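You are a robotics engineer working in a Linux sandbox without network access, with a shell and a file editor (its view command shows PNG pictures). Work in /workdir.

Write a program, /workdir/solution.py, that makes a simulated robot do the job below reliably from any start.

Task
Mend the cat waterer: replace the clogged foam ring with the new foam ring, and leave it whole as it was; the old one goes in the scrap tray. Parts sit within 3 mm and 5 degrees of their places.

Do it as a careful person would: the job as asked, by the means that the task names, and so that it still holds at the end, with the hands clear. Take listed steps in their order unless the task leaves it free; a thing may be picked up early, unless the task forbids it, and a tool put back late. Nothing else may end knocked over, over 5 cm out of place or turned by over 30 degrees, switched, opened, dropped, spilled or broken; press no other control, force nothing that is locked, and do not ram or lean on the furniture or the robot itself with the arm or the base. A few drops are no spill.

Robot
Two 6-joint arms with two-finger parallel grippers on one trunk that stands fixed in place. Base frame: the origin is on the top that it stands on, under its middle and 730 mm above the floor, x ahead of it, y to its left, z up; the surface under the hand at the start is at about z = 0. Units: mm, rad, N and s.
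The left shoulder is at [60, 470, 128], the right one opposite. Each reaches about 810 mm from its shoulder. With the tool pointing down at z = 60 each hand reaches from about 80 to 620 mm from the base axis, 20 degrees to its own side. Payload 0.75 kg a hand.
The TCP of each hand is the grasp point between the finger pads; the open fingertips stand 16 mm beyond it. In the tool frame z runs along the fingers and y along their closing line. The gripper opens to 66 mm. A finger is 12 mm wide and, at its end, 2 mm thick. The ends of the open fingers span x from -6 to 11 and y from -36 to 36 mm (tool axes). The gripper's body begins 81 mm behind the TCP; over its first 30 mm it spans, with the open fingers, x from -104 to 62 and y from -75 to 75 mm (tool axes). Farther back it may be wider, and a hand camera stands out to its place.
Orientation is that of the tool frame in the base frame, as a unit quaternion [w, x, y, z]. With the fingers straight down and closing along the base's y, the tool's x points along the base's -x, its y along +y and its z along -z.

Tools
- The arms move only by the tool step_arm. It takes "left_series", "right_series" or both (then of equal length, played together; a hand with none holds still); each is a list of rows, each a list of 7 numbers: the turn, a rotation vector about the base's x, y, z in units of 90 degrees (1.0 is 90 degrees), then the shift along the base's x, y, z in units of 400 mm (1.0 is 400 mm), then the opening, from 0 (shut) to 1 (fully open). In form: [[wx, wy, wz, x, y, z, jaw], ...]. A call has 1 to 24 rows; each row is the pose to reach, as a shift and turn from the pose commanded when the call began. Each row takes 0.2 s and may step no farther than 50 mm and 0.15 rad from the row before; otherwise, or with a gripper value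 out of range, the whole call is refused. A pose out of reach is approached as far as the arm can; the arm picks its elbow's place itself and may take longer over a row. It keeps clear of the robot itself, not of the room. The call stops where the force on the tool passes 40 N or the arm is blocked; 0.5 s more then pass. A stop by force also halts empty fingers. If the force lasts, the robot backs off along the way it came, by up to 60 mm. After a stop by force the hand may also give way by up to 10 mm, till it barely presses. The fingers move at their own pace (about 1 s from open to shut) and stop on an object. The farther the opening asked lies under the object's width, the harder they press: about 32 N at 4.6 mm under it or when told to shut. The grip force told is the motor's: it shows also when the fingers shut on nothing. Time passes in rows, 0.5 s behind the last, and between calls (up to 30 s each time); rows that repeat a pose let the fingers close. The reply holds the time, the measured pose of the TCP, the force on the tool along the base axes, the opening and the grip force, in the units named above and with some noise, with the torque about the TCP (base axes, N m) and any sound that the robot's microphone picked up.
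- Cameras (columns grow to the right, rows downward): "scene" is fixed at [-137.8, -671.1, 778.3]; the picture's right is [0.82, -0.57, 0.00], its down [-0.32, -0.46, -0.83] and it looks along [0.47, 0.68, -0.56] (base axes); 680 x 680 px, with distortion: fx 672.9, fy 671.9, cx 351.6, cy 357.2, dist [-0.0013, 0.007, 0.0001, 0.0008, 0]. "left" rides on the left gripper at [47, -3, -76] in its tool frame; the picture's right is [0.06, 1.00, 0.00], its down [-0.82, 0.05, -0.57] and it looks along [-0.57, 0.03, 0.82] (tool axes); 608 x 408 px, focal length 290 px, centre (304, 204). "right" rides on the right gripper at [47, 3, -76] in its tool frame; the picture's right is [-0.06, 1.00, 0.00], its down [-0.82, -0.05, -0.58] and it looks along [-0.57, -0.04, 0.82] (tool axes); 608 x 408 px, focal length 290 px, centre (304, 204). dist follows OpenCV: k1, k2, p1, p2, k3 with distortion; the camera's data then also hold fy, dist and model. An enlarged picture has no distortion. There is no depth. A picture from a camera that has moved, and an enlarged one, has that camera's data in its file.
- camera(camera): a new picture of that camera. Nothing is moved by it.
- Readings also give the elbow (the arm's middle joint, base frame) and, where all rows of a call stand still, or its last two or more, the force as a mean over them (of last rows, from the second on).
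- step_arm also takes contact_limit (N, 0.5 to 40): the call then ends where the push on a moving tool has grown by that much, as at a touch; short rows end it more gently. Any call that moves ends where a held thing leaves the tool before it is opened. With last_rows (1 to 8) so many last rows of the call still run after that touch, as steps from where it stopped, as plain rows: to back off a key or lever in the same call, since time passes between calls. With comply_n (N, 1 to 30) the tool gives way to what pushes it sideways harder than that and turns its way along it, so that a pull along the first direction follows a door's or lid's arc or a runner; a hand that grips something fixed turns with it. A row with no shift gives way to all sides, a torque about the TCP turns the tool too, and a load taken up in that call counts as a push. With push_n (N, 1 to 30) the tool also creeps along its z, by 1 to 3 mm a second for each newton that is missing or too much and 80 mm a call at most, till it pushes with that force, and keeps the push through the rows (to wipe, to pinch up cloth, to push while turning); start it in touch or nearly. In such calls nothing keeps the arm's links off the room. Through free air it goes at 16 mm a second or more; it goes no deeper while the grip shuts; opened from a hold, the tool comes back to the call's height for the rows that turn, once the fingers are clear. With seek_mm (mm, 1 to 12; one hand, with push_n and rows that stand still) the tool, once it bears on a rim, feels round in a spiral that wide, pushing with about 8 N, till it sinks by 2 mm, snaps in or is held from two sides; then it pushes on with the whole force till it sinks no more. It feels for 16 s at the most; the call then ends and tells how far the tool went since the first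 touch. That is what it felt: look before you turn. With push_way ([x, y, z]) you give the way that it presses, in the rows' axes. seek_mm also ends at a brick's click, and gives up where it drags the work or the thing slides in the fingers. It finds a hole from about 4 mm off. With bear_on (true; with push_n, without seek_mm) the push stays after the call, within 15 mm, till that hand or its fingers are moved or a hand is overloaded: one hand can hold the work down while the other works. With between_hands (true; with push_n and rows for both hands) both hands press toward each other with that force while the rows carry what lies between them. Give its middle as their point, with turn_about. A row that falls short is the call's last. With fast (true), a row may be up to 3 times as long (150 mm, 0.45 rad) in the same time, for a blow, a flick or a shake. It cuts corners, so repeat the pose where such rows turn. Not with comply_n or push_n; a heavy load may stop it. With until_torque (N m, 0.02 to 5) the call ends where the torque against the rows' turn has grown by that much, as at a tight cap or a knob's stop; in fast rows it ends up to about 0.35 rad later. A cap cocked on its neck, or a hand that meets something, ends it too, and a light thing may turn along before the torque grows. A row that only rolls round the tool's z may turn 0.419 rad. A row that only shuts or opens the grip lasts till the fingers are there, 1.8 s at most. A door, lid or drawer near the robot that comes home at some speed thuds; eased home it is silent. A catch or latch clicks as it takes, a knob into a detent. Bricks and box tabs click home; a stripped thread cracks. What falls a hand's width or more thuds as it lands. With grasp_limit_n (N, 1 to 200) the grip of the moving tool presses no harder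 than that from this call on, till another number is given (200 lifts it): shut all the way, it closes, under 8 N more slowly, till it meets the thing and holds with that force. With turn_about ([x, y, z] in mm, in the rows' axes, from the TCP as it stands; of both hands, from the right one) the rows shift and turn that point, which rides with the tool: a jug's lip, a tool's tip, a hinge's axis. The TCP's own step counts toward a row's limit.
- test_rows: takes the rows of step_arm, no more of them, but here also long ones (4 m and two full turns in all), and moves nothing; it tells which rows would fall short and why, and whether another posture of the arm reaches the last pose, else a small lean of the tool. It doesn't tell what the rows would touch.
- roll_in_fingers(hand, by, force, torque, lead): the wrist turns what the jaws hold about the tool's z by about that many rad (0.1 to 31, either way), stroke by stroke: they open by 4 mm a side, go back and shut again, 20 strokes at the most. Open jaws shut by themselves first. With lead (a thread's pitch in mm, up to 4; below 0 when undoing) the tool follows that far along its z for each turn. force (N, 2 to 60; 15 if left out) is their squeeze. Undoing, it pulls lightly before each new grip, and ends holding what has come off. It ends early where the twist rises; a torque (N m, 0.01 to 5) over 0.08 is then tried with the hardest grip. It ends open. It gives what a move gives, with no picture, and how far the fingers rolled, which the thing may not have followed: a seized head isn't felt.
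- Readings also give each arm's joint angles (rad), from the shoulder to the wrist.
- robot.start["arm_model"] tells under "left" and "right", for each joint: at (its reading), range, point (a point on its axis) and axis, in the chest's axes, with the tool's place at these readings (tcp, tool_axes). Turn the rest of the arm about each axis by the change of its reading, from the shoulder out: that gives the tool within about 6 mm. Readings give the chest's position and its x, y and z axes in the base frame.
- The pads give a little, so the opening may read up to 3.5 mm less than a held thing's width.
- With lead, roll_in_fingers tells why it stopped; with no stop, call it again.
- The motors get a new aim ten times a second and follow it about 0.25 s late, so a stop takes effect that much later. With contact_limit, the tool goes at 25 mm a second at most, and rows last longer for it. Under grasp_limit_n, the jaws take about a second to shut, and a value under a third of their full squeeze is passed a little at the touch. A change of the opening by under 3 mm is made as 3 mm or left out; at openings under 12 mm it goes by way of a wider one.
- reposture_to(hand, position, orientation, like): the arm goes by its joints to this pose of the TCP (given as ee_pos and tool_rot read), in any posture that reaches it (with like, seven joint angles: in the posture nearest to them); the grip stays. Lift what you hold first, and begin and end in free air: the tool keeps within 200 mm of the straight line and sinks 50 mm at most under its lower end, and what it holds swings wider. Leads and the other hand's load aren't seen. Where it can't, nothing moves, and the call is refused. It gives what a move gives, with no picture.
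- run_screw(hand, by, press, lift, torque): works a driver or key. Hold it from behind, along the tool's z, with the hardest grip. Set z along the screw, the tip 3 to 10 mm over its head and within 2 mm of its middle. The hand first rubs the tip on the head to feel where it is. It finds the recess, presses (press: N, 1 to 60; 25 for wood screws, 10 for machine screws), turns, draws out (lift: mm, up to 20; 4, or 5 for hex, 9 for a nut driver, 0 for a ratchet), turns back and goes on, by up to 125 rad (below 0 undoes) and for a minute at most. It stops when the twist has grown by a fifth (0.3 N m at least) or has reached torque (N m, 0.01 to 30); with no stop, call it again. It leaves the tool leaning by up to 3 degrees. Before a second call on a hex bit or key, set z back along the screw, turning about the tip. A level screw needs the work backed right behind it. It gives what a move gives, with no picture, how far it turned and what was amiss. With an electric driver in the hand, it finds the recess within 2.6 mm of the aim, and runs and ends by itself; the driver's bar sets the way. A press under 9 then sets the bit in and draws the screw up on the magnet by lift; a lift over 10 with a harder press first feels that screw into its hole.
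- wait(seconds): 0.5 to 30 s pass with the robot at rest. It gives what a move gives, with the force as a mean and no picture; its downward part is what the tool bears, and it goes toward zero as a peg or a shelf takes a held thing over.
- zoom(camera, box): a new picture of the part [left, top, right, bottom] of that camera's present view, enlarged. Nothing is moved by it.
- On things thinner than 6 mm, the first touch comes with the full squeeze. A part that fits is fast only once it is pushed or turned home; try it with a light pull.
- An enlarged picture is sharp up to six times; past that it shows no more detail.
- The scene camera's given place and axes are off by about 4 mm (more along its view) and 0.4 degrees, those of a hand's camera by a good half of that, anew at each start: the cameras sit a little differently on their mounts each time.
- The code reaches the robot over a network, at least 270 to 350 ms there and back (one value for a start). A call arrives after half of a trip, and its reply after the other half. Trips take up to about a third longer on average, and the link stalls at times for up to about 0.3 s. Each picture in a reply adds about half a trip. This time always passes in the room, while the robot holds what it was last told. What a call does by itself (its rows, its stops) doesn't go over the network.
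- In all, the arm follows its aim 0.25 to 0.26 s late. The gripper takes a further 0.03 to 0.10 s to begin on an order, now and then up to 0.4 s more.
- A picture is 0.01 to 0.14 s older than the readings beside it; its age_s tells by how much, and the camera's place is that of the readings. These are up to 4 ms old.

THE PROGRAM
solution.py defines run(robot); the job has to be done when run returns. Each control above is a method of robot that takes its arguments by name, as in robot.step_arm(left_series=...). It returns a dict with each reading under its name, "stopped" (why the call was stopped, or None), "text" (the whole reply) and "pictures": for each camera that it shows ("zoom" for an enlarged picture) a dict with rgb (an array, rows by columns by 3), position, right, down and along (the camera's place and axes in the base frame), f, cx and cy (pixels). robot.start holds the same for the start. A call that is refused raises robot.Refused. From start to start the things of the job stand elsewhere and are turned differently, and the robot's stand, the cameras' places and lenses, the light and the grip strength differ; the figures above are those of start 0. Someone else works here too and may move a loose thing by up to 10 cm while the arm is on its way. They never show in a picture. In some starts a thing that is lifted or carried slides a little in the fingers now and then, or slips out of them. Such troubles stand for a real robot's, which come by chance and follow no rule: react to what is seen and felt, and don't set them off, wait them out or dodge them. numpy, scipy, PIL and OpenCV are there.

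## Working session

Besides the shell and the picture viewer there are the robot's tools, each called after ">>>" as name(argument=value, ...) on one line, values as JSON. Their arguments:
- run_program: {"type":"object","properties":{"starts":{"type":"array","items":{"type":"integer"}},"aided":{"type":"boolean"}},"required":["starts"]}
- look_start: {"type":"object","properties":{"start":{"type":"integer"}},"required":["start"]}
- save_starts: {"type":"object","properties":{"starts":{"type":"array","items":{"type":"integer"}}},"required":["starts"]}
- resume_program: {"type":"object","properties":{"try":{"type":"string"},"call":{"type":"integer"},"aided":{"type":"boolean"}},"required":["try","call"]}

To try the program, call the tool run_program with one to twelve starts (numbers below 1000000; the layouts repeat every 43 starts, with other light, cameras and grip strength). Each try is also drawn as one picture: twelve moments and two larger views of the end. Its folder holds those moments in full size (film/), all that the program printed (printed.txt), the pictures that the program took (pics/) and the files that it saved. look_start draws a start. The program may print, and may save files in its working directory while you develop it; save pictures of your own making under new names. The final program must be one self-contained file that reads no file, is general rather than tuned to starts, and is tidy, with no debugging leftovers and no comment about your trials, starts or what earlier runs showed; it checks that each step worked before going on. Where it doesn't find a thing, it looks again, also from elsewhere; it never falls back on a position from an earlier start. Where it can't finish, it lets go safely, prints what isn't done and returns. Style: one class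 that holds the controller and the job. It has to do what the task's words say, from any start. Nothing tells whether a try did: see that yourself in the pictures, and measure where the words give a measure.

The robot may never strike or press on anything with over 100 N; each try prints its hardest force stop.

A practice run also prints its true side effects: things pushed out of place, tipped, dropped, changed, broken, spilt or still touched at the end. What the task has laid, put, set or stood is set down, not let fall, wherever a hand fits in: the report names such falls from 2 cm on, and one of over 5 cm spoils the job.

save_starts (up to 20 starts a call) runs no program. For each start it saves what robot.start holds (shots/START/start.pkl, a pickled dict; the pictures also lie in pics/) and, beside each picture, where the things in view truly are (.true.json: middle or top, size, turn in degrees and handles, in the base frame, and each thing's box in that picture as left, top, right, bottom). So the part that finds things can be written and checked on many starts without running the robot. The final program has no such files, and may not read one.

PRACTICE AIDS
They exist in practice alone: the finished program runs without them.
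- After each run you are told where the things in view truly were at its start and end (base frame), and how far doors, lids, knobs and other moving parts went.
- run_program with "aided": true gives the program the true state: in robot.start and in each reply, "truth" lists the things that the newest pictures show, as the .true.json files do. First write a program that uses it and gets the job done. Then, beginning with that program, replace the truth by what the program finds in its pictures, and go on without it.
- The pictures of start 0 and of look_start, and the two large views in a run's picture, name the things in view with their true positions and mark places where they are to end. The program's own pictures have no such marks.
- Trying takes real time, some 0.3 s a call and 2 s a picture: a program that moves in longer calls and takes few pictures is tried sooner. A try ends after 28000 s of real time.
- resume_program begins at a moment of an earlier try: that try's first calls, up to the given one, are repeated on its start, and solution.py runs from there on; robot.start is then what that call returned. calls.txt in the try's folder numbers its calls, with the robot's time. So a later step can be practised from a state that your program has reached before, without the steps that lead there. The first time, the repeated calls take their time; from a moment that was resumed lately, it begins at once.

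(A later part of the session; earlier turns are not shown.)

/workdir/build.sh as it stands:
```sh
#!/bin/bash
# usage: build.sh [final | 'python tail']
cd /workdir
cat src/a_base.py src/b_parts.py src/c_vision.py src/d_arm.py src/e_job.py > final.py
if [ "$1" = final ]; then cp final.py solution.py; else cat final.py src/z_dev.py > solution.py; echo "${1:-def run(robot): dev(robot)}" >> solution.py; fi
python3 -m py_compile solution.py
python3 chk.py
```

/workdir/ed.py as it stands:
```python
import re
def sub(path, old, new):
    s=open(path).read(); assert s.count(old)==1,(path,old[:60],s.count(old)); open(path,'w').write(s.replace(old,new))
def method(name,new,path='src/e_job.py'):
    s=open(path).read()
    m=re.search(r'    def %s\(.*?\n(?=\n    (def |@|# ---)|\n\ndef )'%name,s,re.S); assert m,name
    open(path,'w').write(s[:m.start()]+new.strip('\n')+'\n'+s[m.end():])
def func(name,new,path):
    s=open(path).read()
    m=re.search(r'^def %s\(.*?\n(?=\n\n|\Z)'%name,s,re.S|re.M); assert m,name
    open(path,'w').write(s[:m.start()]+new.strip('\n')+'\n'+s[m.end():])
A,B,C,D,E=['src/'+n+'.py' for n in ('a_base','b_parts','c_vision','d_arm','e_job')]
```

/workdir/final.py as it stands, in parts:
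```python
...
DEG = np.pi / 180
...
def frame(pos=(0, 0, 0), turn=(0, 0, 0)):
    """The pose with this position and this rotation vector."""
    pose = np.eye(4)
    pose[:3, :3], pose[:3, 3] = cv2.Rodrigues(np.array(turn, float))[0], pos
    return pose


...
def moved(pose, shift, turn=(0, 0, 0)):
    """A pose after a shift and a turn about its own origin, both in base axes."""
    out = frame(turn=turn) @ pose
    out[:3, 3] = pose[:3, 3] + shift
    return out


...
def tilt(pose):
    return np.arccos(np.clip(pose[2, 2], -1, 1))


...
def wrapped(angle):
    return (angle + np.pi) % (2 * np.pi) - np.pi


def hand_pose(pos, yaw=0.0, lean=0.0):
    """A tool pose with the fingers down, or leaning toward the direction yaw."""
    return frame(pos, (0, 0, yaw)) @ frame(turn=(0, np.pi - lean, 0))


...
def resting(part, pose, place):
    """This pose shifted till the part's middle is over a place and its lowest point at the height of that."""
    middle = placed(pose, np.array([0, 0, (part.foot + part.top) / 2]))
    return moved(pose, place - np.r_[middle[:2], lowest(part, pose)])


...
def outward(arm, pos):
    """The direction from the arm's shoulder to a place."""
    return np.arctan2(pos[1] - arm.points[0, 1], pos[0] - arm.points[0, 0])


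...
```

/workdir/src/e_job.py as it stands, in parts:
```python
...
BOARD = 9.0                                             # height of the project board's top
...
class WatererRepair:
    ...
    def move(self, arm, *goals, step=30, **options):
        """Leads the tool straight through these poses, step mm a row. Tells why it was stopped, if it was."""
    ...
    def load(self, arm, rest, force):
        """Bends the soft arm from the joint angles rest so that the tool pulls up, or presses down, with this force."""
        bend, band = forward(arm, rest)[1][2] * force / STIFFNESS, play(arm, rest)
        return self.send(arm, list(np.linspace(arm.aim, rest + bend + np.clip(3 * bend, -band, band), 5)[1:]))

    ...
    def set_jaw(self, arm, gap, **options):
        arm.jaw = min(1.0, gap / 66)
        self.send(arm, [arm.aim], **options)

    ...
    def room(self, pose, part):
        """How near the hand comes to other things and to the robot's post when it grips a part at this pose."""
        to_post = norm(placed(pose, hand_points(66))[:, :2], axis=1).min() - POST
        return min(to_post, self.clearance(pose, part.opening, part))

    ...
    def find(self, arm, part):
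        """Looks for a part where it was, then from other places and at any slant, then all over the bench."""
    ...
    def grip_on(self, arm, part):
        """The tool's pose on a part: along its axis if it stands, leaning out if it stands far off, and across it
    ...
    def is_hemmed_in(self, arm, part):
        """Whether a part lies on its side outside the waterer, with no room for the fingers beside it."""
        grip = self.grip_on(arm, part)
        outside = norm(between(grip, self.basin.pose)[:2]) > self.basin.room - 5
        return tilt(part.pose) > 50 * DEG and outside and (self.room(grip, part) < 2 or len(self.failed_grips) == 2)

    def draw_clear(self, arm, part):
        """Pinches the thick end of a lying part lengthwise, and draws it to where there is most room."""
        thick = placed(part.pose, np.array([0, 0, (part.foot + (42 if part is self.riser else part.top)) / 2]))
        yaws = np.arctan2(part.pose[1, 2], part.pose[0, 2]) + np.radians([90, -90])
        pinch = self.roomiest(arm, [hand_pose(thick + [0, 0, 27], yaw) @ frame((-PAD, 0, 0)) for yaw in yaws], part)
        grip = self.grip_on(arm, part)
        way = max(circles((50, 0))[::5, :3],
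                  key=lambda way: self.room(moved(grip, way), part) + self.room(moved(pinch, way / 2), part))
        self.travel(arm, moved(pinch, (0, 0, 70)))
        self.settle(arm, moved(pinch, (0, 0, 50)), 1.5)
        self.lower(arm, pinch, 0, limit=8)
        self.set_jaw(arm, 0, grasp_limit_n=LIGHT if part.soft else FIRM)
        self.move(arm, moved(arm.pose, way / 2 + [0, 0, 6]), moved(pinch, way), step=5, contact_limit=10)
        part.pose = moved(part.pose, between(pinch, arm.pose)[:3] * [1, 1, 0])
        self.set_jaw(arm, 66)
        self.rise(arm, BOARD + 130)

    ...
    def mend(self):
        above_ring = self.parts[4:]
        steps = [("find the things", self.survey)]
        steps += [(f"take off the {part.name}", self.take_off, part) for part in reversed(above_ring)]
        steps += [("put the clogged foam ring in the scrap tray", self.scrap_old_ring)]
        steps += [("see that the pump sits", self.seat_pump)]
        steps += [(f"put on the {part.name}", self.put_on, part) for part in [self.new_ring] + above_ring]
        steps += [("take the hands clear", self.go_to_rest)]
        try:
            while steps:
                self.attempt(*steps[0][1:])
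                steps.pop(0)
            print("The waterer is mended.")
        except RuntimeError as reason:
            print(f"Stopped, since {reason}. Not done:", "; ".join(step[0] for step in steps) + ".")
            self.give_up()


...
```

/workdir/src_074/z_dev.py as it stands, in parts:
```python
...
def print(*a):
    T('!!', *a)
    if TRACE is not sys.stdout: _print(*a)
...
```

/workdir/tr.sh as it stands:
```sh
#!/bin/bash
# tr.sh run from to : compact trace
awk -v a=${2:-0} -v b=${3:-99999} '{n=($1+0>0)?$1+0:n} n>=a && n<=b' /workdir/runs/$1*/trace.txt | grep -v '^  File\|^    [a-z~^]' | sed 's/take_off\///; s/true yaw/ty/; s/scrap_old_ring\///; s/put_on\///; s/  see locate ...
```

>>> resume_program(try="075_start144", call=179)

```text
start 144: the program ran to its end; ended at 809 s after 189 calls; force stops 6, the hardest at 49 N; side effects: none; picture: runs/076_start144/film.png
truly, at the start (base frame, mm): new foam ring middle [285.0, -78.0, 25.0], turned -151.0 degrees; filter tray middle [360.0, 150.0, 77.0], turned -90.0 degrees; carbon filter middle [360.0, 150.0, 77.0], turned -90.0 degrees; steel top middle [360.0, 150.0, 91.0], turned -90.0 degrees; riser tube middle [360.0, 150.0, 90.0], turned -90.0 degrees; flower spout middle [360.0, 150.0, 131.0], turned -90.0 degrees; scrap top [310.0, 420.0, 13.0], turned -90.0 degrees; scrap tray middle [310.0, 420.0, 22.0], turned -90.0 degrees; red shorts middle [304.0, -429.0, 34.0], its own corners (two of the hem, then the upper outer ends) [[258.0, -419.0, 1.0], [267.0, -548.0, 1.0], [371.0, -547.0, 5.0], [397.0, -399.0, 2.0]], the middle of its top edge [324.0, -505.0, 1.0], 18% lying open; waterer basin middle [360.0, 150.0, 44.0], turned -90.0 degrees; grey project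 board middle [360.0, 150.0, 5.0], turned -90.0 degrees; address label middle [240.0, 660.0, 77.0], turned -90.0 degrees; cat waterer leaflet middle [657.0, 150.0, 133.0], turned -90.0 degrees; label feeder middle [266.0, 660.0, 40.0], turned -90.0 degrees
truly, at the end (base frame, mm): new foam ring middle [360.0, 151.0, 31.0], turned -148.0 degrees; filter tray middle [90.0, 252.0, 18.0], turned -91.0 degrees; carbon filter middle [360.0, 149.0, 61.0], turned -90.0 degrees; steel top middle [362.0, 148.0, 91.0], turned -90.0 degrees; cordless pump middle [246.0, 87.0, 31.0], turned -44.0 degrees; riser tube middle [259.0, 137.0, 41.0], turned -44.0 degrees; flower spout middle [272.0, 278.0, 23.0], turned -61.0 degrees; clogged foam ring middle [312.0, 416.0, 29.0], turned -91.0 degrees; scrap top [310.0, 420.0, 13.0], turned -90.0 degrees; scrap tray middle [310.0, 420.0, 22.0], turned -90.0 degrees; red shorts middle [304.0, -429.0, 34.0], its own corners (two of the hem, then the upper outer ends) [[258.0, -419.0, 1.0], [267.0, -548.0, 1.0], [371.0, -547.0, 5.0], [397.0, -399.0, 2.0]], the middle of its top edge [324.0, -505.0, 1.0], 18% lying open; waterer basin middle [360.0, 150.0, 44.0], turned -90.0 degrees; grey project board middle [360.0, 150.0, 5.0], turned -90.0 degrees; address label middle [240.0, 660.0, 77.0], turned -90.0 degrees; cat waterer leaflet middle [657.0, 150.0, 133.0], turned -90.0 degrees; label feeder middle [266.0, 660.0, 40.0], turned -90.0 degrees
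The left hand met something on its way.
The left hand met something on its way.
The left hand met something on its way.
The left hand met something on its way.
The left hand met something on its way.
The left hand met something on its way.
Stopped, since a step failed again and again. Not done: put on the flower spout; take the hands clear.
calls 368 time 808.4
```

```bash
cd /workdir && head -12 runs/076_start144/trace.txt | cut -c1-200
```

```text
resumed 075_start144 179 180 steps done 9
180 L put_on/take/find/travel/move [208.3 279.1 135.4] F [-0.46, -0.14, 1.09] gap 65.9 0.0 
181   see locate carbon filter [251.1 279.4 -47.6] [ 0.2 -0.1 29.2] q 0.75 
182 L put_on/take/grasp/close_on/travel/move [253.8 280.4  81. ] F [0.34, -0.2, 1.25] gap 65.9 0.0 
183   see locate carbon filter [250.3 279.7 -46.3] [ 0.2 -0.1 29.3] q 0.72 
184 L put_on/take/grasp/close_on/settle/move [252.5 280.6  64.8] F [-0.41, -0.14, 1.43] gap 60.2 0.0 
185 L put_on/take/grasp/close_on/lower/move [252.8 281.5  37.8] F [0.23, 0.0, 1.91] gap 60.2 0.0 
186 L put_on/take/grasp/close_on/set_jaw [252.8 281.5  37.8] F [-0.17, 0.01, 1.45] gap 40.3 31.1 
187 L put_on/take/grasp/rise/move [252.7 280.2 168.5] F [0.44, -0.36, -1.99] gap 40.3 31.3 
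188 L put_on/put_in/insert/travel/move [358.2 153.6 100.2] F [0.15, -0.52, 0.83] gap 40.3 30.9 
189   see locate carbon filter [355.7 152.5  16.3] [ 0.2 -0.3 30.1] q 0.65 
190 L put_on/put_in/insert/settle/move [358.8 153.7  95.2] F [0.12, -0.64, 1.09] gap 40.3 31.0 
```

```bash
cd /workdir && python3 - <<'E'
from ed import *
sub(E,"        above_ring = self.parts[4:]\n","        above_ring = [self.riser, *self.discs, self.flower]\n")
E
./build.sh "def run(robot): resumed(robot, ['075_start144'])"
```

```text
(no output)
```

>>> resume_program(try="075_start144", call=179)

```text
start 144: the program ran to its end; ended at 798 s after 156 calls; force stops 0; side effects: none; picture: runs/077_start144/film.png
truly, at the start (base frame, mm): new foam ring middle [285.0, -78.0, 25.0], turned -151.0 degrees; filter tray middle [360.0, 150.0, 77.0], turned -90.0 degrees; carbon filter middle [360.0, 150.0, 77.0], turned -90.0 degrees; steel top middle [360.0, 150.0, 91.0], turned -90.0 degrees; riser tube middle [360.0, 150.0, 90.0], turned -90.0 degrees; flower spout middle [360.0, 150.0, 131.0], turned -90.0 degrees; scrap top [310.0, 420.0, 13.0], turned -90.0 degrees; scrap tray middle [310.0, 420.0, 22.0], turned -90.0 degrees; red shorts middle [304.0, -429.0, 34.0], its own corners (two of the hem, then the upper outer ends) [[258.0, -419.0, 1.0], [267.0, -548.0, 1.0], [371.0, -547.0, 5.0], [397.0, -399.0, 2.0]], the middle of its top edge [324.0, -505.0, 1.0], 18% lying open; waterer basin middle [360.0, 150.0, 44.0], turned -90.0 degrees; grey project board middle [360.0, 150.0, 5.0], turned -90.0 degrees; address label middle [240.0, 660.0, 77.0], turned -90.0 degrees; cat waterer leaflet middle [657.0, 150.0, 133.0], turned -90.0 degrees; label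 feeder middle [266.0, 660.0, 40.0], turned -90.0 degrees
truly, at the end (base frame, mm): filter tray middle [357.0, 152.0, 77.0], turned -90.0 degrees; carbon filter middle [358.0, 151.0, 77.0], turned -90.0 degrees; steel top middle [359.0, 151.0, 91.0], turned -90.0 degrees; flower spout middle [358.0, 152.0, 131.0], turned -90.0 degrees; clogged foam ring middle [312.0, 416.0, 29.0], turned -91.0 degrees; scrap top [310.0, 420.0, 13.0], turned -90.0 degrees; scrap tray middle [310.0, 420.0, 22.0], turned -90.0 degrees; red shorts middle [304.0, -429.0, 34.0], its own corners (two of the hem, then the upper outer ends) [[258.0, -419.0, 1.0], [267.0, -548.0, 1.0], [371.0, -547.0, 5.0], [397.0, -399.0, 2.0]], the middle of its top edge [324.0, -505.0, 1.0], 18% lying open; waterer basin middle [358.0, 152.0, 44.0], turned -90.0 degrees; grey project board middle [360.0, 150.0, 5.0], turned -90.0 degrees; address label middle [240.0, 660.0, 77.0], turned -90.0 degrees; cat waterer leaflet middle [657.0, 150.0, 133.0], turned -90.0 degrees; label feeder middle [266.0, 660.0, 40.0], turned -90.0 degrees
The riser tube has fallen over.
The waterer is mended.
calls 335 time 798.3
```

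```bash
cd /workdir && ./tr.sh 077_start144 189 262 | cut -c1-140
```

```text
189 L take/find/travel [165.9 211.6 310.5] F [1.07, -2.83, 1.67] gap 65.9 0.0 
190 see riser tube [231.3 66.8 2.7] [0.3 -0.1 -2.2] q 0.13 
190 see riser tube [230.3 61.6 -2.4] [-2.9 0.5 -2.3] q 0.18 
190 see riser tube [267.4 113.1 3. ] [0.4 -0.1 -2.2] q 0.21 
190 see riser tube [285.4 98. -3.9] [-4.4 -7.9 -1.8] q 0.34 
190 locate_fallen riser tube [(array([248.6, 124.3, 42.9]), 77), (array([259.4, 148.9, 44.6]), 82)] None
191 L take/find/sight_fallen/travel [238.2 169.3 120.9] F [-0.04, -0.44, 1.2] gap 65.9 0.0 
192 see riser tube [235.9 64.8 22.2] [-53.9 12.8 2.5] q 0.67 
194 L take/draw_clear/travel [237.8 87.3 121.3] F [0.44, -0.66, 1.52] gap 65.9 0.1 
195 L take/draw_clear/settle [237.4 88.5 105.1] F [1.77, -4.34, 0.0] gap 65.9 0.0 
196 L take/draw_clear/lower [239.3 89.3 58. ] F [0.17, 0.48, 3.6] gap 65.9 0.1 
197 L take/draw_clear/lower [239.6 89.6 57.6] F [0.1, 3.09, 7.81] gap 65.9 0.1 
198 L take/draw_clear/lower [240. 89.5 57.4] F [-0.74, 7.38, 13.47] gap 65.9 0.1 row 3: touch
199 L take/draw_clear/set_jaw [243.2 88.9 68.2] F [0.04, 3.61, 10.63] gap 8.2 31.1 
200 L take/draw_clear [212.9 88.4 67.3] F [-1.8, 0.7, 4.7] gap 2.9 31.0 row 10: touch
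201 L take/draw_clear/set_jaw [213.4 88.9 67.3] F [-0.48, 1.54, -0.14] gap 65.9 0.1 
202 L take/draw_clear/rise [213.8 87.9 135.9] F [-0.29, -0.29, -1.81] gap 65.9 0.0 
204 L take/find/travel [195.7 166.5 145. ] F [0.14, -0.21, 1.3] gap 65.9 0.1 
205 see riser tube [203.8 46.3 21.2] [-54.3 10.3 4.5] q 0.58 
205 see riser tube [203.7 46.3 21.1] [-54.3 10.3 6.5] q 0.59 
!! The riser tube has fallen over.
206 L take/stand_up/grasp/close_on/travel [215. 103.6 92.1] F [0.06, -0.31, 1.07] gap 65.9 0.1 
207 see riser tube [204.2 51.4 23.4] [-54.3 12.2 2. ] q 0.57 
207 see riser tube [203.2 48.6 15.9] [-52.7 12.2 0.3] q 0.52 
208 L take/stand_up/grasp/close_on/travel [216.4 106.5 92.4] F [1.8, -3.93, -0.21] gap 65.9 0.0 
209 see riser tube [203.7 49.7 25.9] [-54.9 12.2 -10.7] q 0.61 
210 L take/stand_up/grasp/close_on/settle [216.6 107.1 80.1] F [0.24, -0.24, 1.59] gap 36.0 0.2 
211 L take/stand_up/grasp/close_on/lower [215. 106.9 36.4] F [0.34, -0.58, 1.79] gap 36.0 0.0 
212 L take/stand_up/grasp/close_on/settle [216.3 106.5 36. ] F [-1.51, 2.83, 0.02] gap 36.0 0.0 
213 L take/stand_up/grasp/close_on/set_jaw [216.5 106.3 36. ] F [-1.11, 2.35, 1.78] gap 13.4 31.0 
214 L take/stand_up/grasp/rise [217. 105.8 133.9] F [0.51, -0.15, -2.89] gap 13.4 31.1 
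217 L take/stand_up/set_down/travel [275.7 10.4 92.2] F [0.77, -0.57, 0.49] gap 13.4 30.8 
218 see riser tube [278.1 11.3 31.6] [3.6 3.8 -122. ] q 0.50 
218 see riser tube [273.7 13.5 31.9] [2.9 2.4 -124.2] q 0.57 
219 L take/stand_up/set_down [269.2 12.9 73.8] F [0.23, -0.33, 0.78] gap 13.4 31.3 
220 L take/stand_up/set_down/lower [268.6 12.6 62.6] F [-0.8, -0.1, 4.8] gap 13.4 30.9 row 7: touch
221 L take/stand_up/set_down/release/set_jaw [268.7 13.1 61.7] F [0.19, -0.26, 0.16] gap 36.5 0.1 
222 L take/stand_up/set_down/release/rise [267.8 12.5 161.8] F [-0.12, -0.03, -2.46] gap 36.5 0.0 
223 L take/stand_up/set_down/find/travel [237.3 5.4 198.6] F [-1.94, 5.33, -2.35] gap 65.9 0.1 
224 see riser tube [262.9 9.8 2. ] [0.4 0.2 -129.6] q 0.68 
225 L take/find/travel [225. 8.3 200.6] F [2.38, -6.06, 1.71] gap 65.9 0.0 
226 see riser tube [262.6 9.7 3. ] [0.3 -0.1 -130.5] q 0.72 
227 L take/grasp/close_on/travel [261.4 7.8 154.2] F [3.18, -6.46, 1.17] gap 65.9 0.1 
228 see riser tube [262.1 9.2 3.3] [0. 0.4 -129.3] q 0.54 
228 see riser tube [262.1 9.2 3.3] [0. 0.4 -130.5] q 0.54 
229 L take/grasp/close_on/settle [263.9 6. 140.3] F [2.84, -6.1, 0.9] gap 36.0 0.0 
230 L take/grasp/close_on/lower [262.2 8. 114. ] F [0.45, -0.66, 1.62] gap 36.0 0.0 
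231 L take/grasp/close_on/lower [262.9 6. 108.4] F [-1.85, 4.47, -0.85] gap 36.0 0.0 
232 L take/grasp/close_on/set_jaw [262.5 5.9 108.4] F [-1.87, 4.18, -0.19] gap 14.6 30.6 
233 L take/grasp/rise [264.5 2.6 207.2] F [-2.9, 6.26, -3.83] gap 14.6 30.7 
235 L put_in/insert/travel [356.3 153.6 176.2] F [0.83, -1.25, 0.83] gap 14.6 30.8 
236 see riser tube [352.7 156.5 70.3] [3.3 0.3 0.1] q 0.63 
237 L put_in/insert/settle [358.5 155.8 168. ] F [3.25, -3.82, -0.24] gap 14.6 30.8 
238 L put_in/insert/settle [358.3 156.3 167.8] F [-1.39, 1.71, -1.12] gap 14.6 31.4 
239 L put_in/insert/settle [358.4 155. 165.6] F [-0.09, 0.44, 0.13] gap 14.6 30.9 
240 L put_in/insert/lower [357.6 156.1 126.9] F [0.65, -0.08, 0.74] gap 14.6 31.1 
241 L put_in/insert/settle [359.1 153.4 123.5] F [0.32, 0.0, 0.65] gap 14.6 31.0 
242 L put_in/insert/lower [357.8 154.5 116.6] F [0.2, 1.3, -2.5] gap 14.6 30.5 row 5: touch
243 L put_in/push_home/load [357.1 155.1 115.9] F [1.46, -0.51, 10.87] gap 14.6 30.2 
244 L put_in/push_home/load [357.2 155.2 115.7] F [0.93, -0.32, 14.94] gap 14.6 31.5 
245 L put_in/push_home/load [357.3 155. 114.6] F [3.01, -1.5, 19.44] gap 14.4 30.6 heard: snap
246 L put_in/push_home/bear [357.3 154.9 114.6] F [-0.5, 0.75, 9.48] gap 14.4 30.8 
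247 L put_in/push_home/bear [357.3 154.8 114.6] F [-0.08, 0.54, 2.43] gap 14.4 31.3 
248 L put_in/leave_in/release/set_jaw [356.2 156.1 114.5] F [-1.55, 1.61, 0.27] gap 36.5 0.1 
249 L put_in/leave_in/release/rise [355.5 156.4 167.1] F [0.06, -0.34, -2.2] gap 36.5 0.1 
250 L put_in/leave_in/find/travel [316.2 148.5 209.4] F [3.13, -3.59, 1.04] gap 65.9 0.0 
251 see waterer [354.5 151.3 8.5] [-0. 0.1 0. ] q 0.72 
251 ref waterer [354.5 151.3 8.5] [-0. 0.1 0. ] q 0.72 
251 see riser tube [354.7 151.3 8. ] [0. 0.1 0. ] q 0.71 
252 L take/find/travel [47.9 262.4 126.1] F [-0.17, 0.09, 1.25] gap 65.9 0.1 
253 see filter tray [92.2 259.8 -52.9] [0.5 -0.4 8.8] q 0.86 
254 L take/grasp/close_on/travel [93.8 259.9 73.1] F [0.04, 0.08, 1.22] gap 65.9 0.0 
255 see filter tray [90.8 260.1 -52.4] [0.5 -0.3 8.9] q 0.89 
256 L take/grasp/close_on/settle [94.1 259.8 58.4] F [0.37, 0.36, 1.46] gap 52.0 0.0 
257 L take/grasp/close_on/lower [92.9 260.4 30.3] F [-0.32, -0.27, 1.99] gap 52.0 0.1 
258 L take/grasp/close_on/set_jaw [93. 261.4 29.4] F [0.03, 0.29, 2.34] gap 30.4 30.7 
259 L take/grasp/rise [93.8 259.9 175.9] F [-0.3, -1.0, -2.39] gap 30.4 31.4 
260 L put_in/insert/travel [356.2 153.1 166.9] F [-2.9, 3.0, -1.54] gap 30.4 30.9 
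261 see filter tray [351.7 153.5 85.7] [0.5 1.2 8.9] q 0.84 
262 L put_in/insert/settle [358.7 151.4 170.3] F [1.89, -1.69, -0.82] gap 30.4 30.8 
```

```bash
cd /workdir && python3 - <<'E'
from ed import *
sub(E,"thick + [0, 0, 27]","thick + [0, 0, 30]")
E
cat >> src/z_dev.py <<'E'
def hemmed(job):
    let_up, done = job.let_up, set()
    def hook():
        let_up(); arm = job.left; part = arm.holds
        if part not in (job.flower, job.riser, job.old_ring) or part.name in done or not any(f.name == 'grasp' for f in traceback.extract_stack()): return
        done.add(part.name); c = job.basin.pose[:3, 3]
        a = max(np.radians(np.arange(100, 290, 10)), key=lambda a: min([norm(c[:2] + 125 * np.array([np.cos(a), np.sin(a)]) - p.pose[:2, 3]) - p.room for p in job.parts if p not in job.stack and p is not part]))
        pos = c + 128 * np.array([np.cos(a), np.sin(a), 0]); yaw = min([a + np.pi / 2, a - np.pi / 2], key=lambda y: abs(wrapped(y - outward(arm, pos))))
        goal = resting(part, hand_pose(pos, yaw, 62 * DEG) @ arm.held, np.r_[pos[:2], 150]) @ inv(arm.held)
        job.move(arm, goal); job.move(arm, moved(goal, (0, 0, -105)), step=10, contact_limit=10)
        arm.holds = None; job.set_jaw(arm, 66); job.move(arm, moved(arm.pose, (0, 0, 110)))
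        part.pose = frame(np.r_[pos[:2], BOARD - part.foot]); job.find(arm, part)
        for _ in range(3):
            if tilt(part.pose) < 50 * DEG or job.is_hemmed_in(arm, part): break
            job.room = lambda pose, part: -norm(pose[:2, 3] - c[:2])
            try: job.draw_clear(arm, part)
            finally: del job.room
            job.find(arm, job.basin); job.find(arm, part)
        print('LAID', part.name, round(tilt(part.pose) / DEG), job.is_hemmed_in(arm, part), round(job.room(job.grip_on(arm, part), part)))
        raise InterruptedError('laid')
    job.let_up = hook; job.mend()
E
./build.sh "def run(robot): dev(robot, body=hemmed)"
```

```text
(no output)
```

>>> run_program(starts=[1,2,3,4], aided=true)

```text
start 1: the program ran to its end; ended at 772 s after 316 calls; force stops 0; side effects: fo foam old is still touched; picture: runs/078_start1/film.png
truly, at the start (base frame, mm): new foam ring middle [261.0, -11.0, 25.0], turned -179.0 degrees; filter tray middle [360.0, 200.0, 77.0], turned -90.0 degrees; carbon filter middle [360.0, 200.0, 77.0], turned -90.0 degrees; steel top middle [360.0, 200.0, 91.0], turned -90.0 degrees; riser tube middle [360.0, 200.0, 90.0], turned -90.0 degrees; flower spout middle [360.0, 200.0, 131.0], turned -90.0 degrees; scrap top [310.0, 470.0, 13.0], turned -90.0 degrees; red shorts middle [304.0, -379.0, 34.0], its own corners (two of the hem, then the upper outer ends) [[258.0, -369.0, 1.0], [267.0, -498.0, 1.0], [371.0, -497.0, 5.0], [397.0, -349.0, 2.0]], the middle of its top edge [324.0, -455.0, 1.0], 18% lying open; scrap tray middle [310.0, 470.0, 22.0], turned -90.0 degrees; waterer basin middle [360.0, 200.0, 44.0], turned -90.0 degrees; grey project board middle [360.0, 200.0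, 5.0], turned -90.0 degrees; address label middle [240.0, 710.0, 77.0], turned -90.0 degrees
truly, at the end (base frame, mm): new foam ring middle [261.0, -11.0, 25.0], turned -179.0 degrees; filter tray middle [229.0, 326.0, 27.0], turned -90.0 degrees; carbon filter middle [103.0, 217.0, 14.0], turned -89.0 degrees; steel top middle [453.0, 367.0, 27.0], turned -89.0 degrees; cordless pump middle [360.0, 201.0, 38.0], turned -90.0 degrees; riser tube middle [481.0, 522.0, 51.0], turned 78.0 degrees; flower spout middle [112.0, 81.0, 14.0], turned -118.0 degrees; clogged foam ring middle [142.0, -48.0, 126.0], turned 54.0 degrees; scrap top [310.0, 470.0, 13.0], turned -90.0 degrees; red shorts middle [304.0, -379.0, 34.0], its own corners (two of the hem, then the upper outer ends) [[258.0, -369.0, 1.0], [267.0, -498.0, 1.0], [371.0, -497.0, 5.0], [397.0, -349.0, 2.0]], the middle of its top edge [324.0, -455.0, 1.0], 18% lying open; waterer basin middle [360.0, 201.0, 44.0], turned -90.0 degrees; grey project board middle [360.0, 200.0, 5.0], turned -90.0 degrees
LAID flower spout 0 False 25
laid.
LAID riser tube 103 True 0
laid.
The riser tube has fallen over.
LAID clogged foam ring 90 True -2
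laid.
The clogged foam ring has fallen over.
The left hand fell short of its aim.
The left hand fell short of its aim.
The left hand fell short of its aim.
The left hand fell short of its aim.
The left hand fell short of its aim.
Stopped, since a step failed again and again. Not done: put the clogged foam ring in the scrap tray; see that the pump sits; put on the new foam ring; put on the riser tube; put on the filter tray; put on the carbon filter; put on the steel top; put on the flower spout; take the hands clear.
The left hand fell short of its aim.
The left hand fell short of its aim.
The left hand fell short of its aim.
The left hand fell short of its aim.
The left hand fell short of its aim.
The left hand fell short of its aim.
calls 316 time 771.9

start 2: the program ran to its end; ended at 646 s after 266 calls; force stops 0; side effects: fo riser is still touched; picture: runs/078_start2/film.png
truly, at the start (base frame, mm): new foam ring middle [229.0, -66.0, 25.0], turned 131.0 degrees; filter tray middle [360.0, 150.0, 77.0], turned -90.0 degrees; carbon filter middle [360.0, 150.0, 77.0], turned -90.0 degrees; steel top middle [360.0, 150.0, 91.0], turned -90.0 degrees; riser tube middle [360.0, 150.0, 90.0], turned -90.0 degrees; flower spout middle [360.0, 150.0, 131.0], turned -90.0 degrees; scrap top [310.0, 420.0, 13.0], turned -90.0 degrees; scrap tray middle [310.0, 420.0, 22.0], turned -90.0 degrees; red shorts middle [304.0, -429.0, 34.0], its own corners (two of the hem, then the upper outer ends) [[258.0, -419.0, 1.0], [267.0, -548.0, 1.0], [371.0, -547.0, 5.0], [397.0, -399.0, 2.0]], the middle of its top edge [324.0, -505.0, 1.0], 18% lying open; waterer basin middle [360.0, 150.0, 44.0], turned -90.0 degrees; grey project board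 middle [360.0, 150.0, 5.0], turned -90.0 degrees; address label middle [240.0, 660.0, 77.0], turned -90.0 degrees; label feeder middle [266.0, 660.0, 40.0], turned -90.0 degrees; cat waterer leaflet middle [657.0, 150.0, 133.0], turned -90.0 degrees
truly, at the end (base frame, mm): new foam ring middle [229.0, -66.0, 25.0], turned 131.0 degrees; filter tray middle [225.0, 272.0, 27.0], turned -90.0 degrees; carbon filter middle [103.0, 129.0, 14.0], turned -88.0 degrees; steel top middle [460.0, 328.0, 27.0], turned -89.0 degrees; cordless pump middle [364.0, 145.0, 38.0], turned -88.0 degrees; riser tube middle [66.0, 266.0, 48.0], turned 102.0 degrees; flower spout middle [237.0, 51.0, 23.0], turned -30.0 degrees; clogged foam ring middle [363.0, 146.0, 31.0], turned -89.0 degrees; scrap top [310.0, 420.0, 13.0], turned -90.0 degrees; scrap tray middle [310.0, 420.0, 22.0], turned -90.0 degrees; waterer basin middle [362.0, 147.0, 44.0], turned -89.0 degrees; grey project board middle [360.0, 150.0, 5.0], turned -90.0 degrees; red shorts middle [304.0, -429.0, 34.0], its own corners (two of the hem, then the upper outer ends) [[258.0, -419.0, 1.0], [267.0, -548.0, 1.0], [371.0, -547.0, 5.0], [397.0, -399.0, 2.0]], the middle of its top edge [324.0, -505.0, 1.0], 18% lying open; toy fish middle [97.0, 615.0, 13.0], turned -5.0 degrees; address label middle [240.0, 660.0, 77.0], turned -90.0 degrees; treat box middle [98.0, 705.0, 18.0], turned -87.0 degrees
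LAID flower spout 0 False 9
laid.
LAID riser tube 108 True -2
laid.
The riser tube has fallen over.
The left hand fell short of its aim.
The left hand fell short of its aim.
The left hand fell short of its aim.
The left hand fell short of its aim.
The left hand fell short of its aim.
Stopped, since a step failed again and again. Not done: take off the riser tube; put the clogged foam ring in the scrap tray; see that the pump sits; put on the new foam ring; put on the riser tube; put on the filter tray; put on the carbon filter; put on the steel top; put on the flower spout; take the hands clear.
The left hand fell short of its aim.
The left hand fell short of its aim.
The left hand fell short of its aim.
The left hand fell short of its aim.
The left hand fell short of its aim.
The left hand fell short of its aim.
calls 266 time 645.9

start 3: the program ran to its end; ended at 1871 s after 728 calls; force stops 0; side effects: none; picture: runs/078_start3/film.png
truly, at the start (base frame, mm): new foam ring middle [230.0, -92.0, 25.0], turned 138.0 degrees; filter tray middle [360.0, 150.0, 77.0], turned -90.0 degrees; carbon filter middle [360.0, 150.0, 77.0], turned -90.0 degrees; steel top middle [360.0, 150.0, 91.0], turned -90.0 degrees; riser tube middle [360.0, 150.0, 90.0], turned -90.0 degrees; flower spout middle [360.0, 150.0, 131.0], turned -90.0 degrees; scrap top [310.0, 420.0, 13.0], turned -90.0 degrees; red shorts middle [304.0, -429.0, 34.0], its own corners (two of the hem, then the upper outer ends) [[258.0, -419.0, 1.0], [267.0, -548.0, 1.0], [371.0, -547.0, 5.0], [397.0, -399.0, 2.0]], the middle of its top edge [324.0, -505.0, 1.0], 18% lying open; waterer basin middle [360.0, 150.0, 44.0], turned -90.0 degrees; scrap tray middle [310.0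, 420.0, 22.0], turned -90.0 degrees; grey project board middle [360.0, 150.0, 5.0], turned -90.0 degrees; address label middle [240.0, 660.0, 77.0], turned -90.0 degrees
truly, at the end (base frame, mm): filter tray middle [376.0, 154.0, 77.0], turned -90.0 degrees; carbon filter middle [376.0, 154.0, 77.0], turned -90.0 degrees; steel top middle [376.0, 153.0, 91.0], turned -90.0 degrees; flower spout middle [376.0, 154.0, 131.0], turned -135.0 degrees; clogged foam ring middle [311.0, 418.0, 29.0], turned -144.0 degrees; scrap top [310.0, 420.0, 13.0], turned -90.0 degrees; red shorts middle [304.0, -429.0, 34.0], its own corners (two of the hem, then the upper outer ends) [[258.0, -419.0, 1.0], [267.0, -548.0, 1.0], [371.0, -547.0, 5.0], [397.0, -399.0, 2.0]], the middle of its top edge [324.0, -505.0, 1.0], 18% lying open; waterer basin middle [376.0, 154.0, 44.0], turned -90.0 degrees; scrap tray middle [310.0, 420.0, 22.0], turned -90.0 degrees; grey project board middle [360.0, 150.0, 5.0], turned -90.0 degrees
LAID flower spout 52 True -10
laid.
The flower spout has fallen over.
LAID riser tube 91 True 2
laid.
The riser tube has fallen over.
LAID clogged foam ring 90 True -1
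laid.
The left arm does not reach that far.
The left arm does not reach that far.
The clogged foam ring has fallen over.
The new foam ring is no longer where it was.
The new foam ring is not in its place.
The new foam ring is no longer where it was.
The new foam ring has fallen over.
The new foam ring is not in its place.
The new foam ring has fallen over.
The waterer is mended.
calls 728 time 1871.2

start 4: the program ran to its end; ended at 940 s after 351 calls; force stops 0; side effects: none; picture: runs/078_start4/film.png
truly, at the start (base frame, mm): new foam ring middle [247.0, 18.0, 25.0], turned 178.0 degrees; filter tray middle [360.0, 150.0, 77.0], turned -90.0 degrees; carbon filter middle [360.0, 150.0, 77.0], turned -90.0 degrees; steel top middle [360.0, 150.0, 91.0], turned -90.0 degrees; riser tube middle [360.0, 150.0, 90.0], turned -90.0 degrees; flower spout middle [360.0, 150.0, 131.0], turned -90.0 degrees; scrap top [310.0, 420.0, 13.0], turned -90.0 degrees; scrap tray middle [310.0, 420.0, 22.0], turned -90.0 degrees; red shorts middle [304.0, -429.0, 34.0], its own corners (two of the hem, then the upper outer ends) [[258.0, -419.0, 1.0], [267.0, -548.0, 1.0], [371.0, -547.0, 5.0], [397.0, -399.0, 2.0]], the middle of its top edge [324.0, -505.0, 1.0], 18% lying open; waterer basin middle [360.0, 150.0, 44.0], turned -90.0 degrees; grey project board middle [360.0, 150.0, 5.0], turned -90.0 degrees; address label middle [240.0, 660.0, 77.0], turned -90.0 degrees; label feeder middle [266.0, 660.0, 40.0], turned -90.0 degrees; cat waterer leaflet middle [657.0, 150.0, 133.0], turned -90.0 degrees; toy fish middle [97.0, 615.0, 13.0], turned -5.0 degrees
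truly, at the end (base frame, mm): new foam ring middle [247.0, 18.0, 25.0], turned 178.0 degrees; filter tray middle [252.0, 263.0, 27.0], turned -91.0 degrees; carbon filter middle [98.0, 179.0, 14.0], turned -91.0 degrees; steel top middle [457.0, 314.0, 27.0], turned -92.0 degrees; cordless pump middle [371.0, 123.0, 38.0], turned -92.0 degrees; riser tube middle [126.0, 45.0, 42.0], turned 42.0 degrees; flower spout middle [446.0, 470.0, 23.0], turned -77.0 degrees; clogged foam ring middle [377.0, -3.0, 37.0], turned -80.0 degrees; scrap top [310.0, 420.0, 13.0], turned -90.0 degrees; scrap tray middle [310.0, 420.0, 22.0], turned -90.0 degrees; red shorts middle [304.0, -429.0, 34.0], its own corners (two of the hem, then the upper outer ends) [[258.0, -419.0, 1.0], [267.0, -548.0, 1.0], [371.0, -547.0, 5.0], [397.0, -399.0, 2.0]], the middle of its top edge [324.0, -505.0, 1.0], 18% lying open; waterer basin middle [371.0, 123.0, 44.0], turned -92.0 degrees; grey project board middle [360.0, 150.0, 5.0], turned -90.0 degrees; address label middle [240.0, 660.0, 77.0], turned -90.0 degrees; cat waterer leaflet middle [657.0, 150.0, 133.0], turned -90.0 degrees; label feeder middle [266.0, 660.0, 40.0], turned -90.0 degrees
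LAID flower spout 53 False 24
laid.
The flower spout has fallen over.
The left arm does not reach that far.
The riser tube has fallen over.
The clogged foam ring slipped from the fingers.
LAID clogged foam ring 90 True -1
laid.
The left arm does not reach that far.
The left arm does not reach that far.
The left arm does not reach that far.
The left arm does not reach that far.
Stopped, since a step failed again and again. Not done: put the clogged foam ring in the scrap tray; see that the pump sits; put on the new foam ring; put on the riser tube; put on the filter tray; put on the carbon filter; put on the steel top; put on the flower spout; take the hands clear.
calls 351 time 940.1
```

```bash
cd /workdir && for s in 1 2; do n=$(grep -n "fell short" runs/078_start$s/trace.txt | head -1 | cut -d: -f1); sed -n "$((n-14)),$((n+5))p" runs/078_start$s/trace.txt | cut -c1-330; echo; done; python3 - <<'E'
import pickle,numpy as np
np.set_printoptions(precision=2,suppress=True,linewidth=200)
for s in (1,2):
    log=pickle.load(open(f'runs/078_start{s}/log.pkl','rb'))
    if s==1: print(np.array(log[0][2]['arm_model']['left']['range']).T)
    ks=[k for k,l in enumerate(log) if 'out of reach' in l[2].get('text','')]
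    for k in range(ks[0]-4,ks[0]+3):
        print(k,log[k][0],log[k][2].get('left_joint angles'))
E
```

```text
!! The clogged foam ring has fallen over.
260 L scrap_old_ring/take/stand_up/grasp/close_on/travel/move [325.3  37.2  80.2] F [0.35, 0.03, 0.81] gap 66.0 0.1 
261   see locate clogged foam ring [351.4  39.8  44.5] [  9.6 -56.5  13.3] q 0.52 err [ 0.7 -3.9  7.7] true yaw -79.0 tilt 90
261   see locate clogged foam ring [351.4  39.7  44.5] [  9.5 -56.5   3.2] q 0.54 err [ 0.7 -3.9  7.7] true yaw -79.0 tilt 90
262 L scrap_old_ring/take/stand_up/grasp/close_on/travel/move [324.7  33.7  90.3] F [1.65, -4.48, -0.33] gap 66.0 0.1 
263   see locate clogged foam ring [351.3  43.   43.9] [ 10.3 -56.4  25.9] q 0.54 err [ 0.6 -0.9  7. ] true yaw -79.0 tilt 90
263   see locate clogged foam ring [351.2  43.   44. ] [ 10.1 -56.4  13.5] q 0.53 err [ 0.6 -0.9  7.1] true yaw -79.0 tilt 90
264 L scrap_old_ring/take/stand_up/grasp/close_on/settle/move [324.1  41.4  71.9] F [-0.1, 0.03, 1.01] gap 66.0 0.0 
265 L scrap_old_ring/take/stand_up/grasp/close_on/settle/move [325.4  37.6  75.3] F [-1.03, 3.65, -0.27] gap 66.0 0.1 
266 L scrap_old_ring/take/stand_up/grasp/close_on/lower/move [325.7  40.6  42.3] F [-0.18, -0.51, 1.29] gap 66.0 0.0 
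267 L scrap_old_ring/take/stand_up/grasp/close_on/settle/move [325.3  38.   41.7] F [-1.1, 3.7, 0.17] gap 66.0 0.0 
268 L scrap_old_ring/take/stand_up/grasp/close_on/set_jaw [325.4  36.7  41.6] F [-0.57, 1.34, 0.62] gap 50.0 1.9 
269 L scrap_old_ring/take/stand_up/grasp/rise/move [327.1  35.  135.8] F [0.22, -0.1, -1.58] gap 49.6 1.5 
271 L scrap_old_ring/take/stand_up/set_down/travel/move [140.5 -46.4 133.3] F [0.8, 4.4, 0.2] gap 49.6 1.3  left hand out of reach, approached as far as the arm can: row 11 (row 11: the arm would meet the robot's body; short by 8.0 mm and 0.105 rad)
!! The left hand fell short of its aim.
272 L withdraw/rise/move [140.5 -46.4 133.2] F [0.75, 3.96, -0.06] gap 49.6 1.7 
273 R withdraw/set_jaw [ 311.5 -130.8  253.5] F [0.31, 0.6, 0.66] gap 66.0 0.1 
274 R withdraw/rise/move [ 311.5 -130.8  253.5] F [0.64, 0.87, 0.62] gap 66.0 0.1 
275 L scrap_old_ring/put_aside/stand_at/set_down/travel/move [140.1 -46.7 132.1] F [0.3, 3.4, -0.4] gap 49.6 0.9  left hand out of reach, approached as far as the arm can: row 1 (row 1: the arm would meet the robot's body; short by 35.0 mm and 0.035 rad)
!! The left hand fell short of its aim.

176 L take_off/take/stand_up/grasp/close_on/travel/move [286.8  -9.3  72.7] F [1.17, -5.18, -0.73] gap 66.1 0.1 
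177   see locate riser tube [390.3  -9.4  40.2] [ -3.3 -55.9 -18.1] q 0.54 err [-14.2  -5.8  -2.1] true yaw -100.0 tilt 102
177   see locate riser tube [390.3  -9.   40. ] [ -3.1 -55.9  -5.7] q 0.53 err [-14.2  -5.6  -2.1] true yaw -100.0 tilt 102
178 L take_off/take/stand_up/grasp/close_on/settle/move [281.4  -0.7  50.5] F [0.45, -1.01, 1.37] gap 36.0 0.0 
179 L take_off/take/stand_up/grasp/close_on/settle/move [282.5  -1.8  48.3] F [-1.09, 3.8, 0.59] gap 36.0 0.0 
180 L take_off/take/stand_up/grasp/close_on/lower/move [282.9  -5.1  25.2] F [0.36, -0.95, 1.5] gap 36.0 0.1 
181 L take_off/take/stand_up/grasp/close_on/settle/move [282.1  -4.3  23.5] F [1.1, -4.23, -1.04] gap 36.0 0.0 
182 L take_off/take/stand_up/grasp/close_on/set_jaw [282.8  -3.5  24.8] F [1.17, -4.77, -0.23] gap 14.4 32.5 
183 L take_off/take/stand_up/grasp/rise/move [282.2  -4.7 143.1] F [-0.05, 0.02, -2.27] gap 14.4 33.5 
185 L take_off/take/stand_up/set_down/travel/move [ 64.7 275.  155.4] F [0.11, -0.52, 1.21] gap 14.4 33.4 
186   see locate riser tube [ 69.6 273.   47.3] [  0.2   0.3 139.5] q 0.59 err [ 4.   3.7 -3.2] true yaw 104.0 tilt 0
186   see locate riser tube [ 69.1 273.2  47.4] [  0.4   0.7 139.7] q 0.59 err [ 4.   3.7 -3.1] true yaw 104.0 tilt 0
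187 L take_off/take/stand_up/set_down/move [ 63.7 271.8 122.3] F [-0.35, -0.13, 2.2] gap 14.4 33.2 
188 L take_off/take/stand_up/set_down/lower/move [ 64.7 272.7  76.7] F [-0.7, -0.2, 1.3] gap 14.4 33.0  left hand out of reach, approached as far as the arm can: row 14 (row 14: the arm would meet the robot's body; short by 4.0 mm and 0.0 rad)
!! The left hand fell short of its aim.
189 L withdraw/rise/move [ 67.1 274.2 191.5] F [-0.35, -0.26, -2.19] gap 14.4 33.1 
190 R withdraw/set_jaw [ 305.3 -188.1  251.9] F [1.87, 1.56, 0.99] gap 65.7 0.0 
191 R withdraw/rise/move [ 305.5 -187.9  251.6] F [2.32, 1.55, 1.9] gap 65.7 0.0 
192 L take_off/put_aside/stand_at/set_down/travel/move [ 64.7 272.4 143.4] F [-0.82, -0.1, 1.31] gap 14.4 33.1 
193   see locate riser tube [ 69.8 269.1  35.5] [ -0.1   0.2 136.7] q 0.56 err [ 4.1  3.2 -3. ] true yaw 102.0 tilt 1

[[-3.05 -1.82  0.    0.03 -3.05 -1.83 -3.05]
 [ 3.05  1.22  0.    3.11  3.05  2.2   3.05]]
267 step_arm [1.248, 0.593, 0.0, 1.454, -0.731, 1.152, -1.421]
268 step_arm [1.25, 0.597, 0.0, 1.449, -0.733, 1.154, -1.422]
269 step_arm [1.244, 0.485, 0.0, 1.3, -0.663, 1.353, -1.592]
270 step_arm [1.328, 0.482, 0.0, 1.197, -0.178, 1.384, 0.279]
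271 step_arm [1.707, 0.469, 0.0, 1.457, -0.988, 1.208, 1.62]
272 step_arm [1.707, 0.469, 0.0, 1.457, -0.988, 1.208, 1.621]
273 step_arm [1.707, 0.469, 0.0, 1.457, -0.988, 1.208, 1.621]
184 step_arm [1.218, 0.056, 0.0, 1.738, -0.026, 1.415, 0.084]
185 step_arm [2.48, -0.271, 0.0, 2.545, -0.939, 1.688, 2.478]
186 camera None
187 step_arm [2.482, -0.147, 0.0, 2.597, -0.956, 1.587, 2.609]
188 step_arm [2.484, 0.038, 0.0, 2.646, -0.979, 1.442, 2.803]
189 step_arm [2.485, -0.386, 0.0, 2.496, -0.976, 1.775, 2.316]
190 step_arm [2.485, -0.386, 0.0, 2.496, -0.976, 1.775, 2.316]
```

View /workdir/runs/078_start2/film.png

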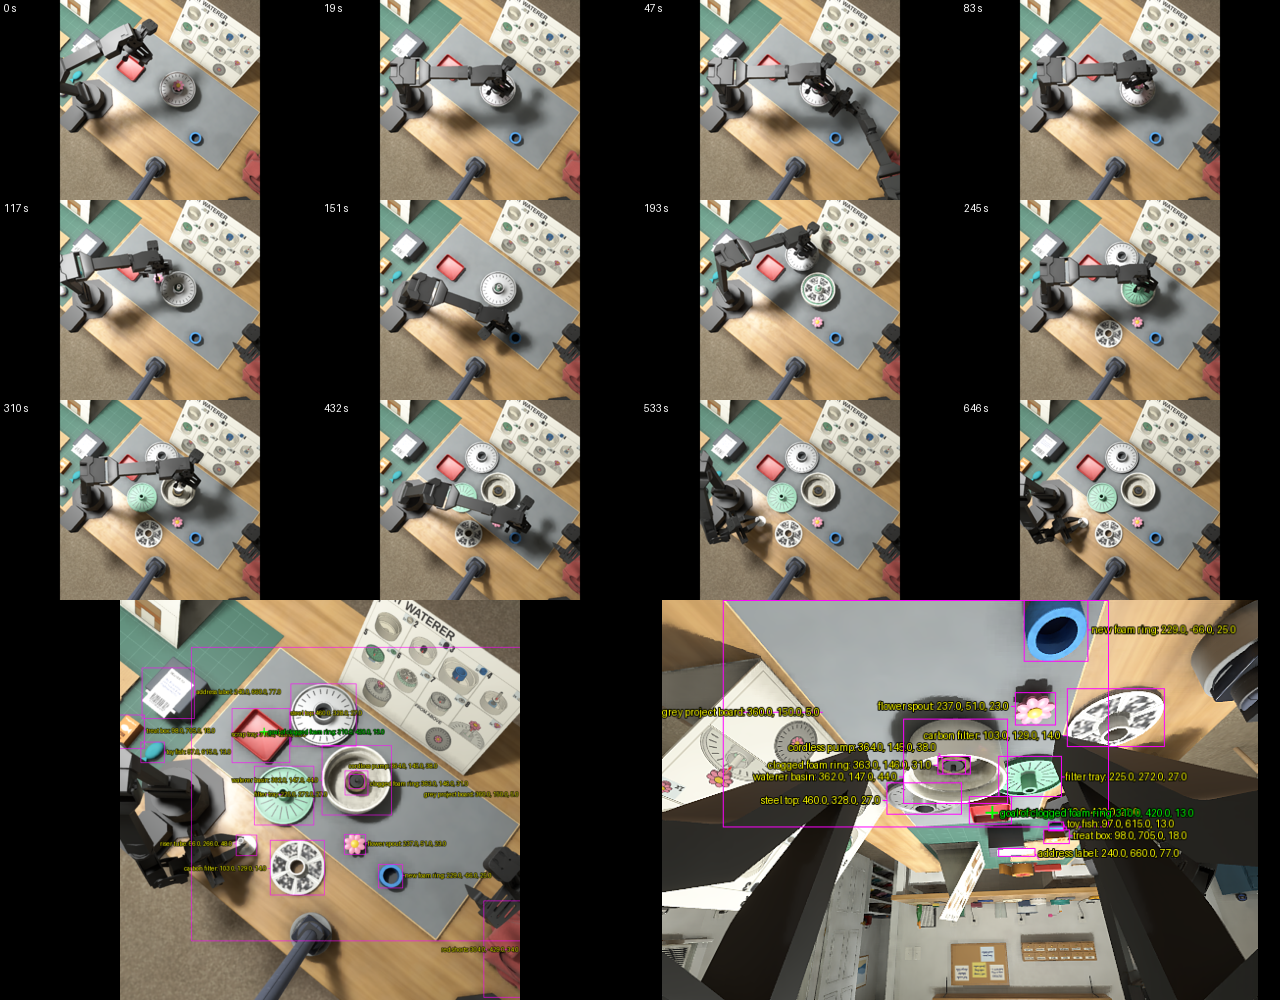

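```bash
cd /workdir && grep -h "would meet\|out of reach" runs/*/trace.txt | sed 's/.*(row [0-9]*: //; s/; short.*//' | sort | uniq -c; for s in 3 4; do grep -n -B3 "does not reach" runs/078_start$s/trace.txt | cut -c1-200 | head -14; echo; done
```

```text
      3 joint 5 at its end (1 is at the shoulder)
     11 joint 6 at its end (1 is at the shoulder)
     49 the arm would meet the robot's body
383-301 L scrap_old_ring/take/draw_clear/settle/move [381.7  30.8 117.9] F [4.34, -6.35, 1.06] gap 65.5 0.1 
384-302 L scrap_old_ring/take/draw_clear/lower/move [381.5  32.2  67.6] F [0.77, -0.69, 1.46] gap 65.5 0.1 
385-303 L scrap_old_ring/take/draw_clear/set_jaw [381.5  32.3  67.1] F [-0.2, 0.06, 0.99] gap 29.2 0.7 
386:!! The left arm does not reach that far.
--
397-315 L scrap_old_ring/take/draw_clear/settle/move [381.   37.3 118.2] F [0.29, 0.09, 1.19] gap 65.9 0.0 
398-316 L scrap_old_ring/take/draw_clear/lower/move [377.1  39.4  63.1] F [0.66, -0.67, 1.0] gap 65.9 0.0 
399-317 L scrap_old_ring/take/draw_clear/set_jaw [377.1  39.   61.1] F [0.5, -0.78, 1.01] gap 26.5 10.0 
400:!! The left arm does not reach that far.

284-226 L take_off/take/grasp/find/sight_fallen/travel/move [311.   13.6  77.9] F [0.83, -1.24, 1.25] gap 65.9 0.2 
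285-227   see locate riser tube [440.3  13.7  40.4] [  3.2 -55.8  23.4] q 0.51 err [ 1.9  6.2 -2.6] true yaw -87.0 tilt 102
286-227   see locate riser tube [440.2  13.7  40.4] [  3.2 -55.7  16.4] q 0.52 err [ 1.9  6.2 -2.6] true yaw -87.0 tilt 102
287:!! The left arm does not reach that far.
--
413-316 L scrap_old_ring/take/find/travel/move [328.6  -1.7 112.7] F [0.49, -1.12, 1.38] gap 65.9 0.0 
414-317   see locate clogged foam ring [399.3   6.8  38.7] [ 10.5 -56.3  30.5] q 0.57 err [0.7 5.8 1.7] true yaw -80.0 tilt 90
415-317   see locate clogged foam ring [399.2   6.7  39.1] [ 10.3 -56.4  13.6] q 0.57 err [0.5 5.8 2. ] true yaw -80.0 tilt 90
416:!! The left arm does not reach that far.
--
422-324 L scrap_old_ring/take/find/travel/move [323.6   3.2 114.8] F [-0.15, 0.52, 0.37] gap 65.9 0.0 
423-325   see locate clogged foam ring [399.1   6.7  39.1] [ 10.1 -56.4  53.8] q 0.58 err [0.5 5.8 2. ] true yaw -80.0 tilt 90
424-325   see locate clogged foam ring [399.1   6.7  39.1] [ 10.2 -56.4  21. ] q 0.57 err [0.5 5.8 1.9] true yaw -80.0 tilt 90
425:!! The left arm does not reach that far.
```

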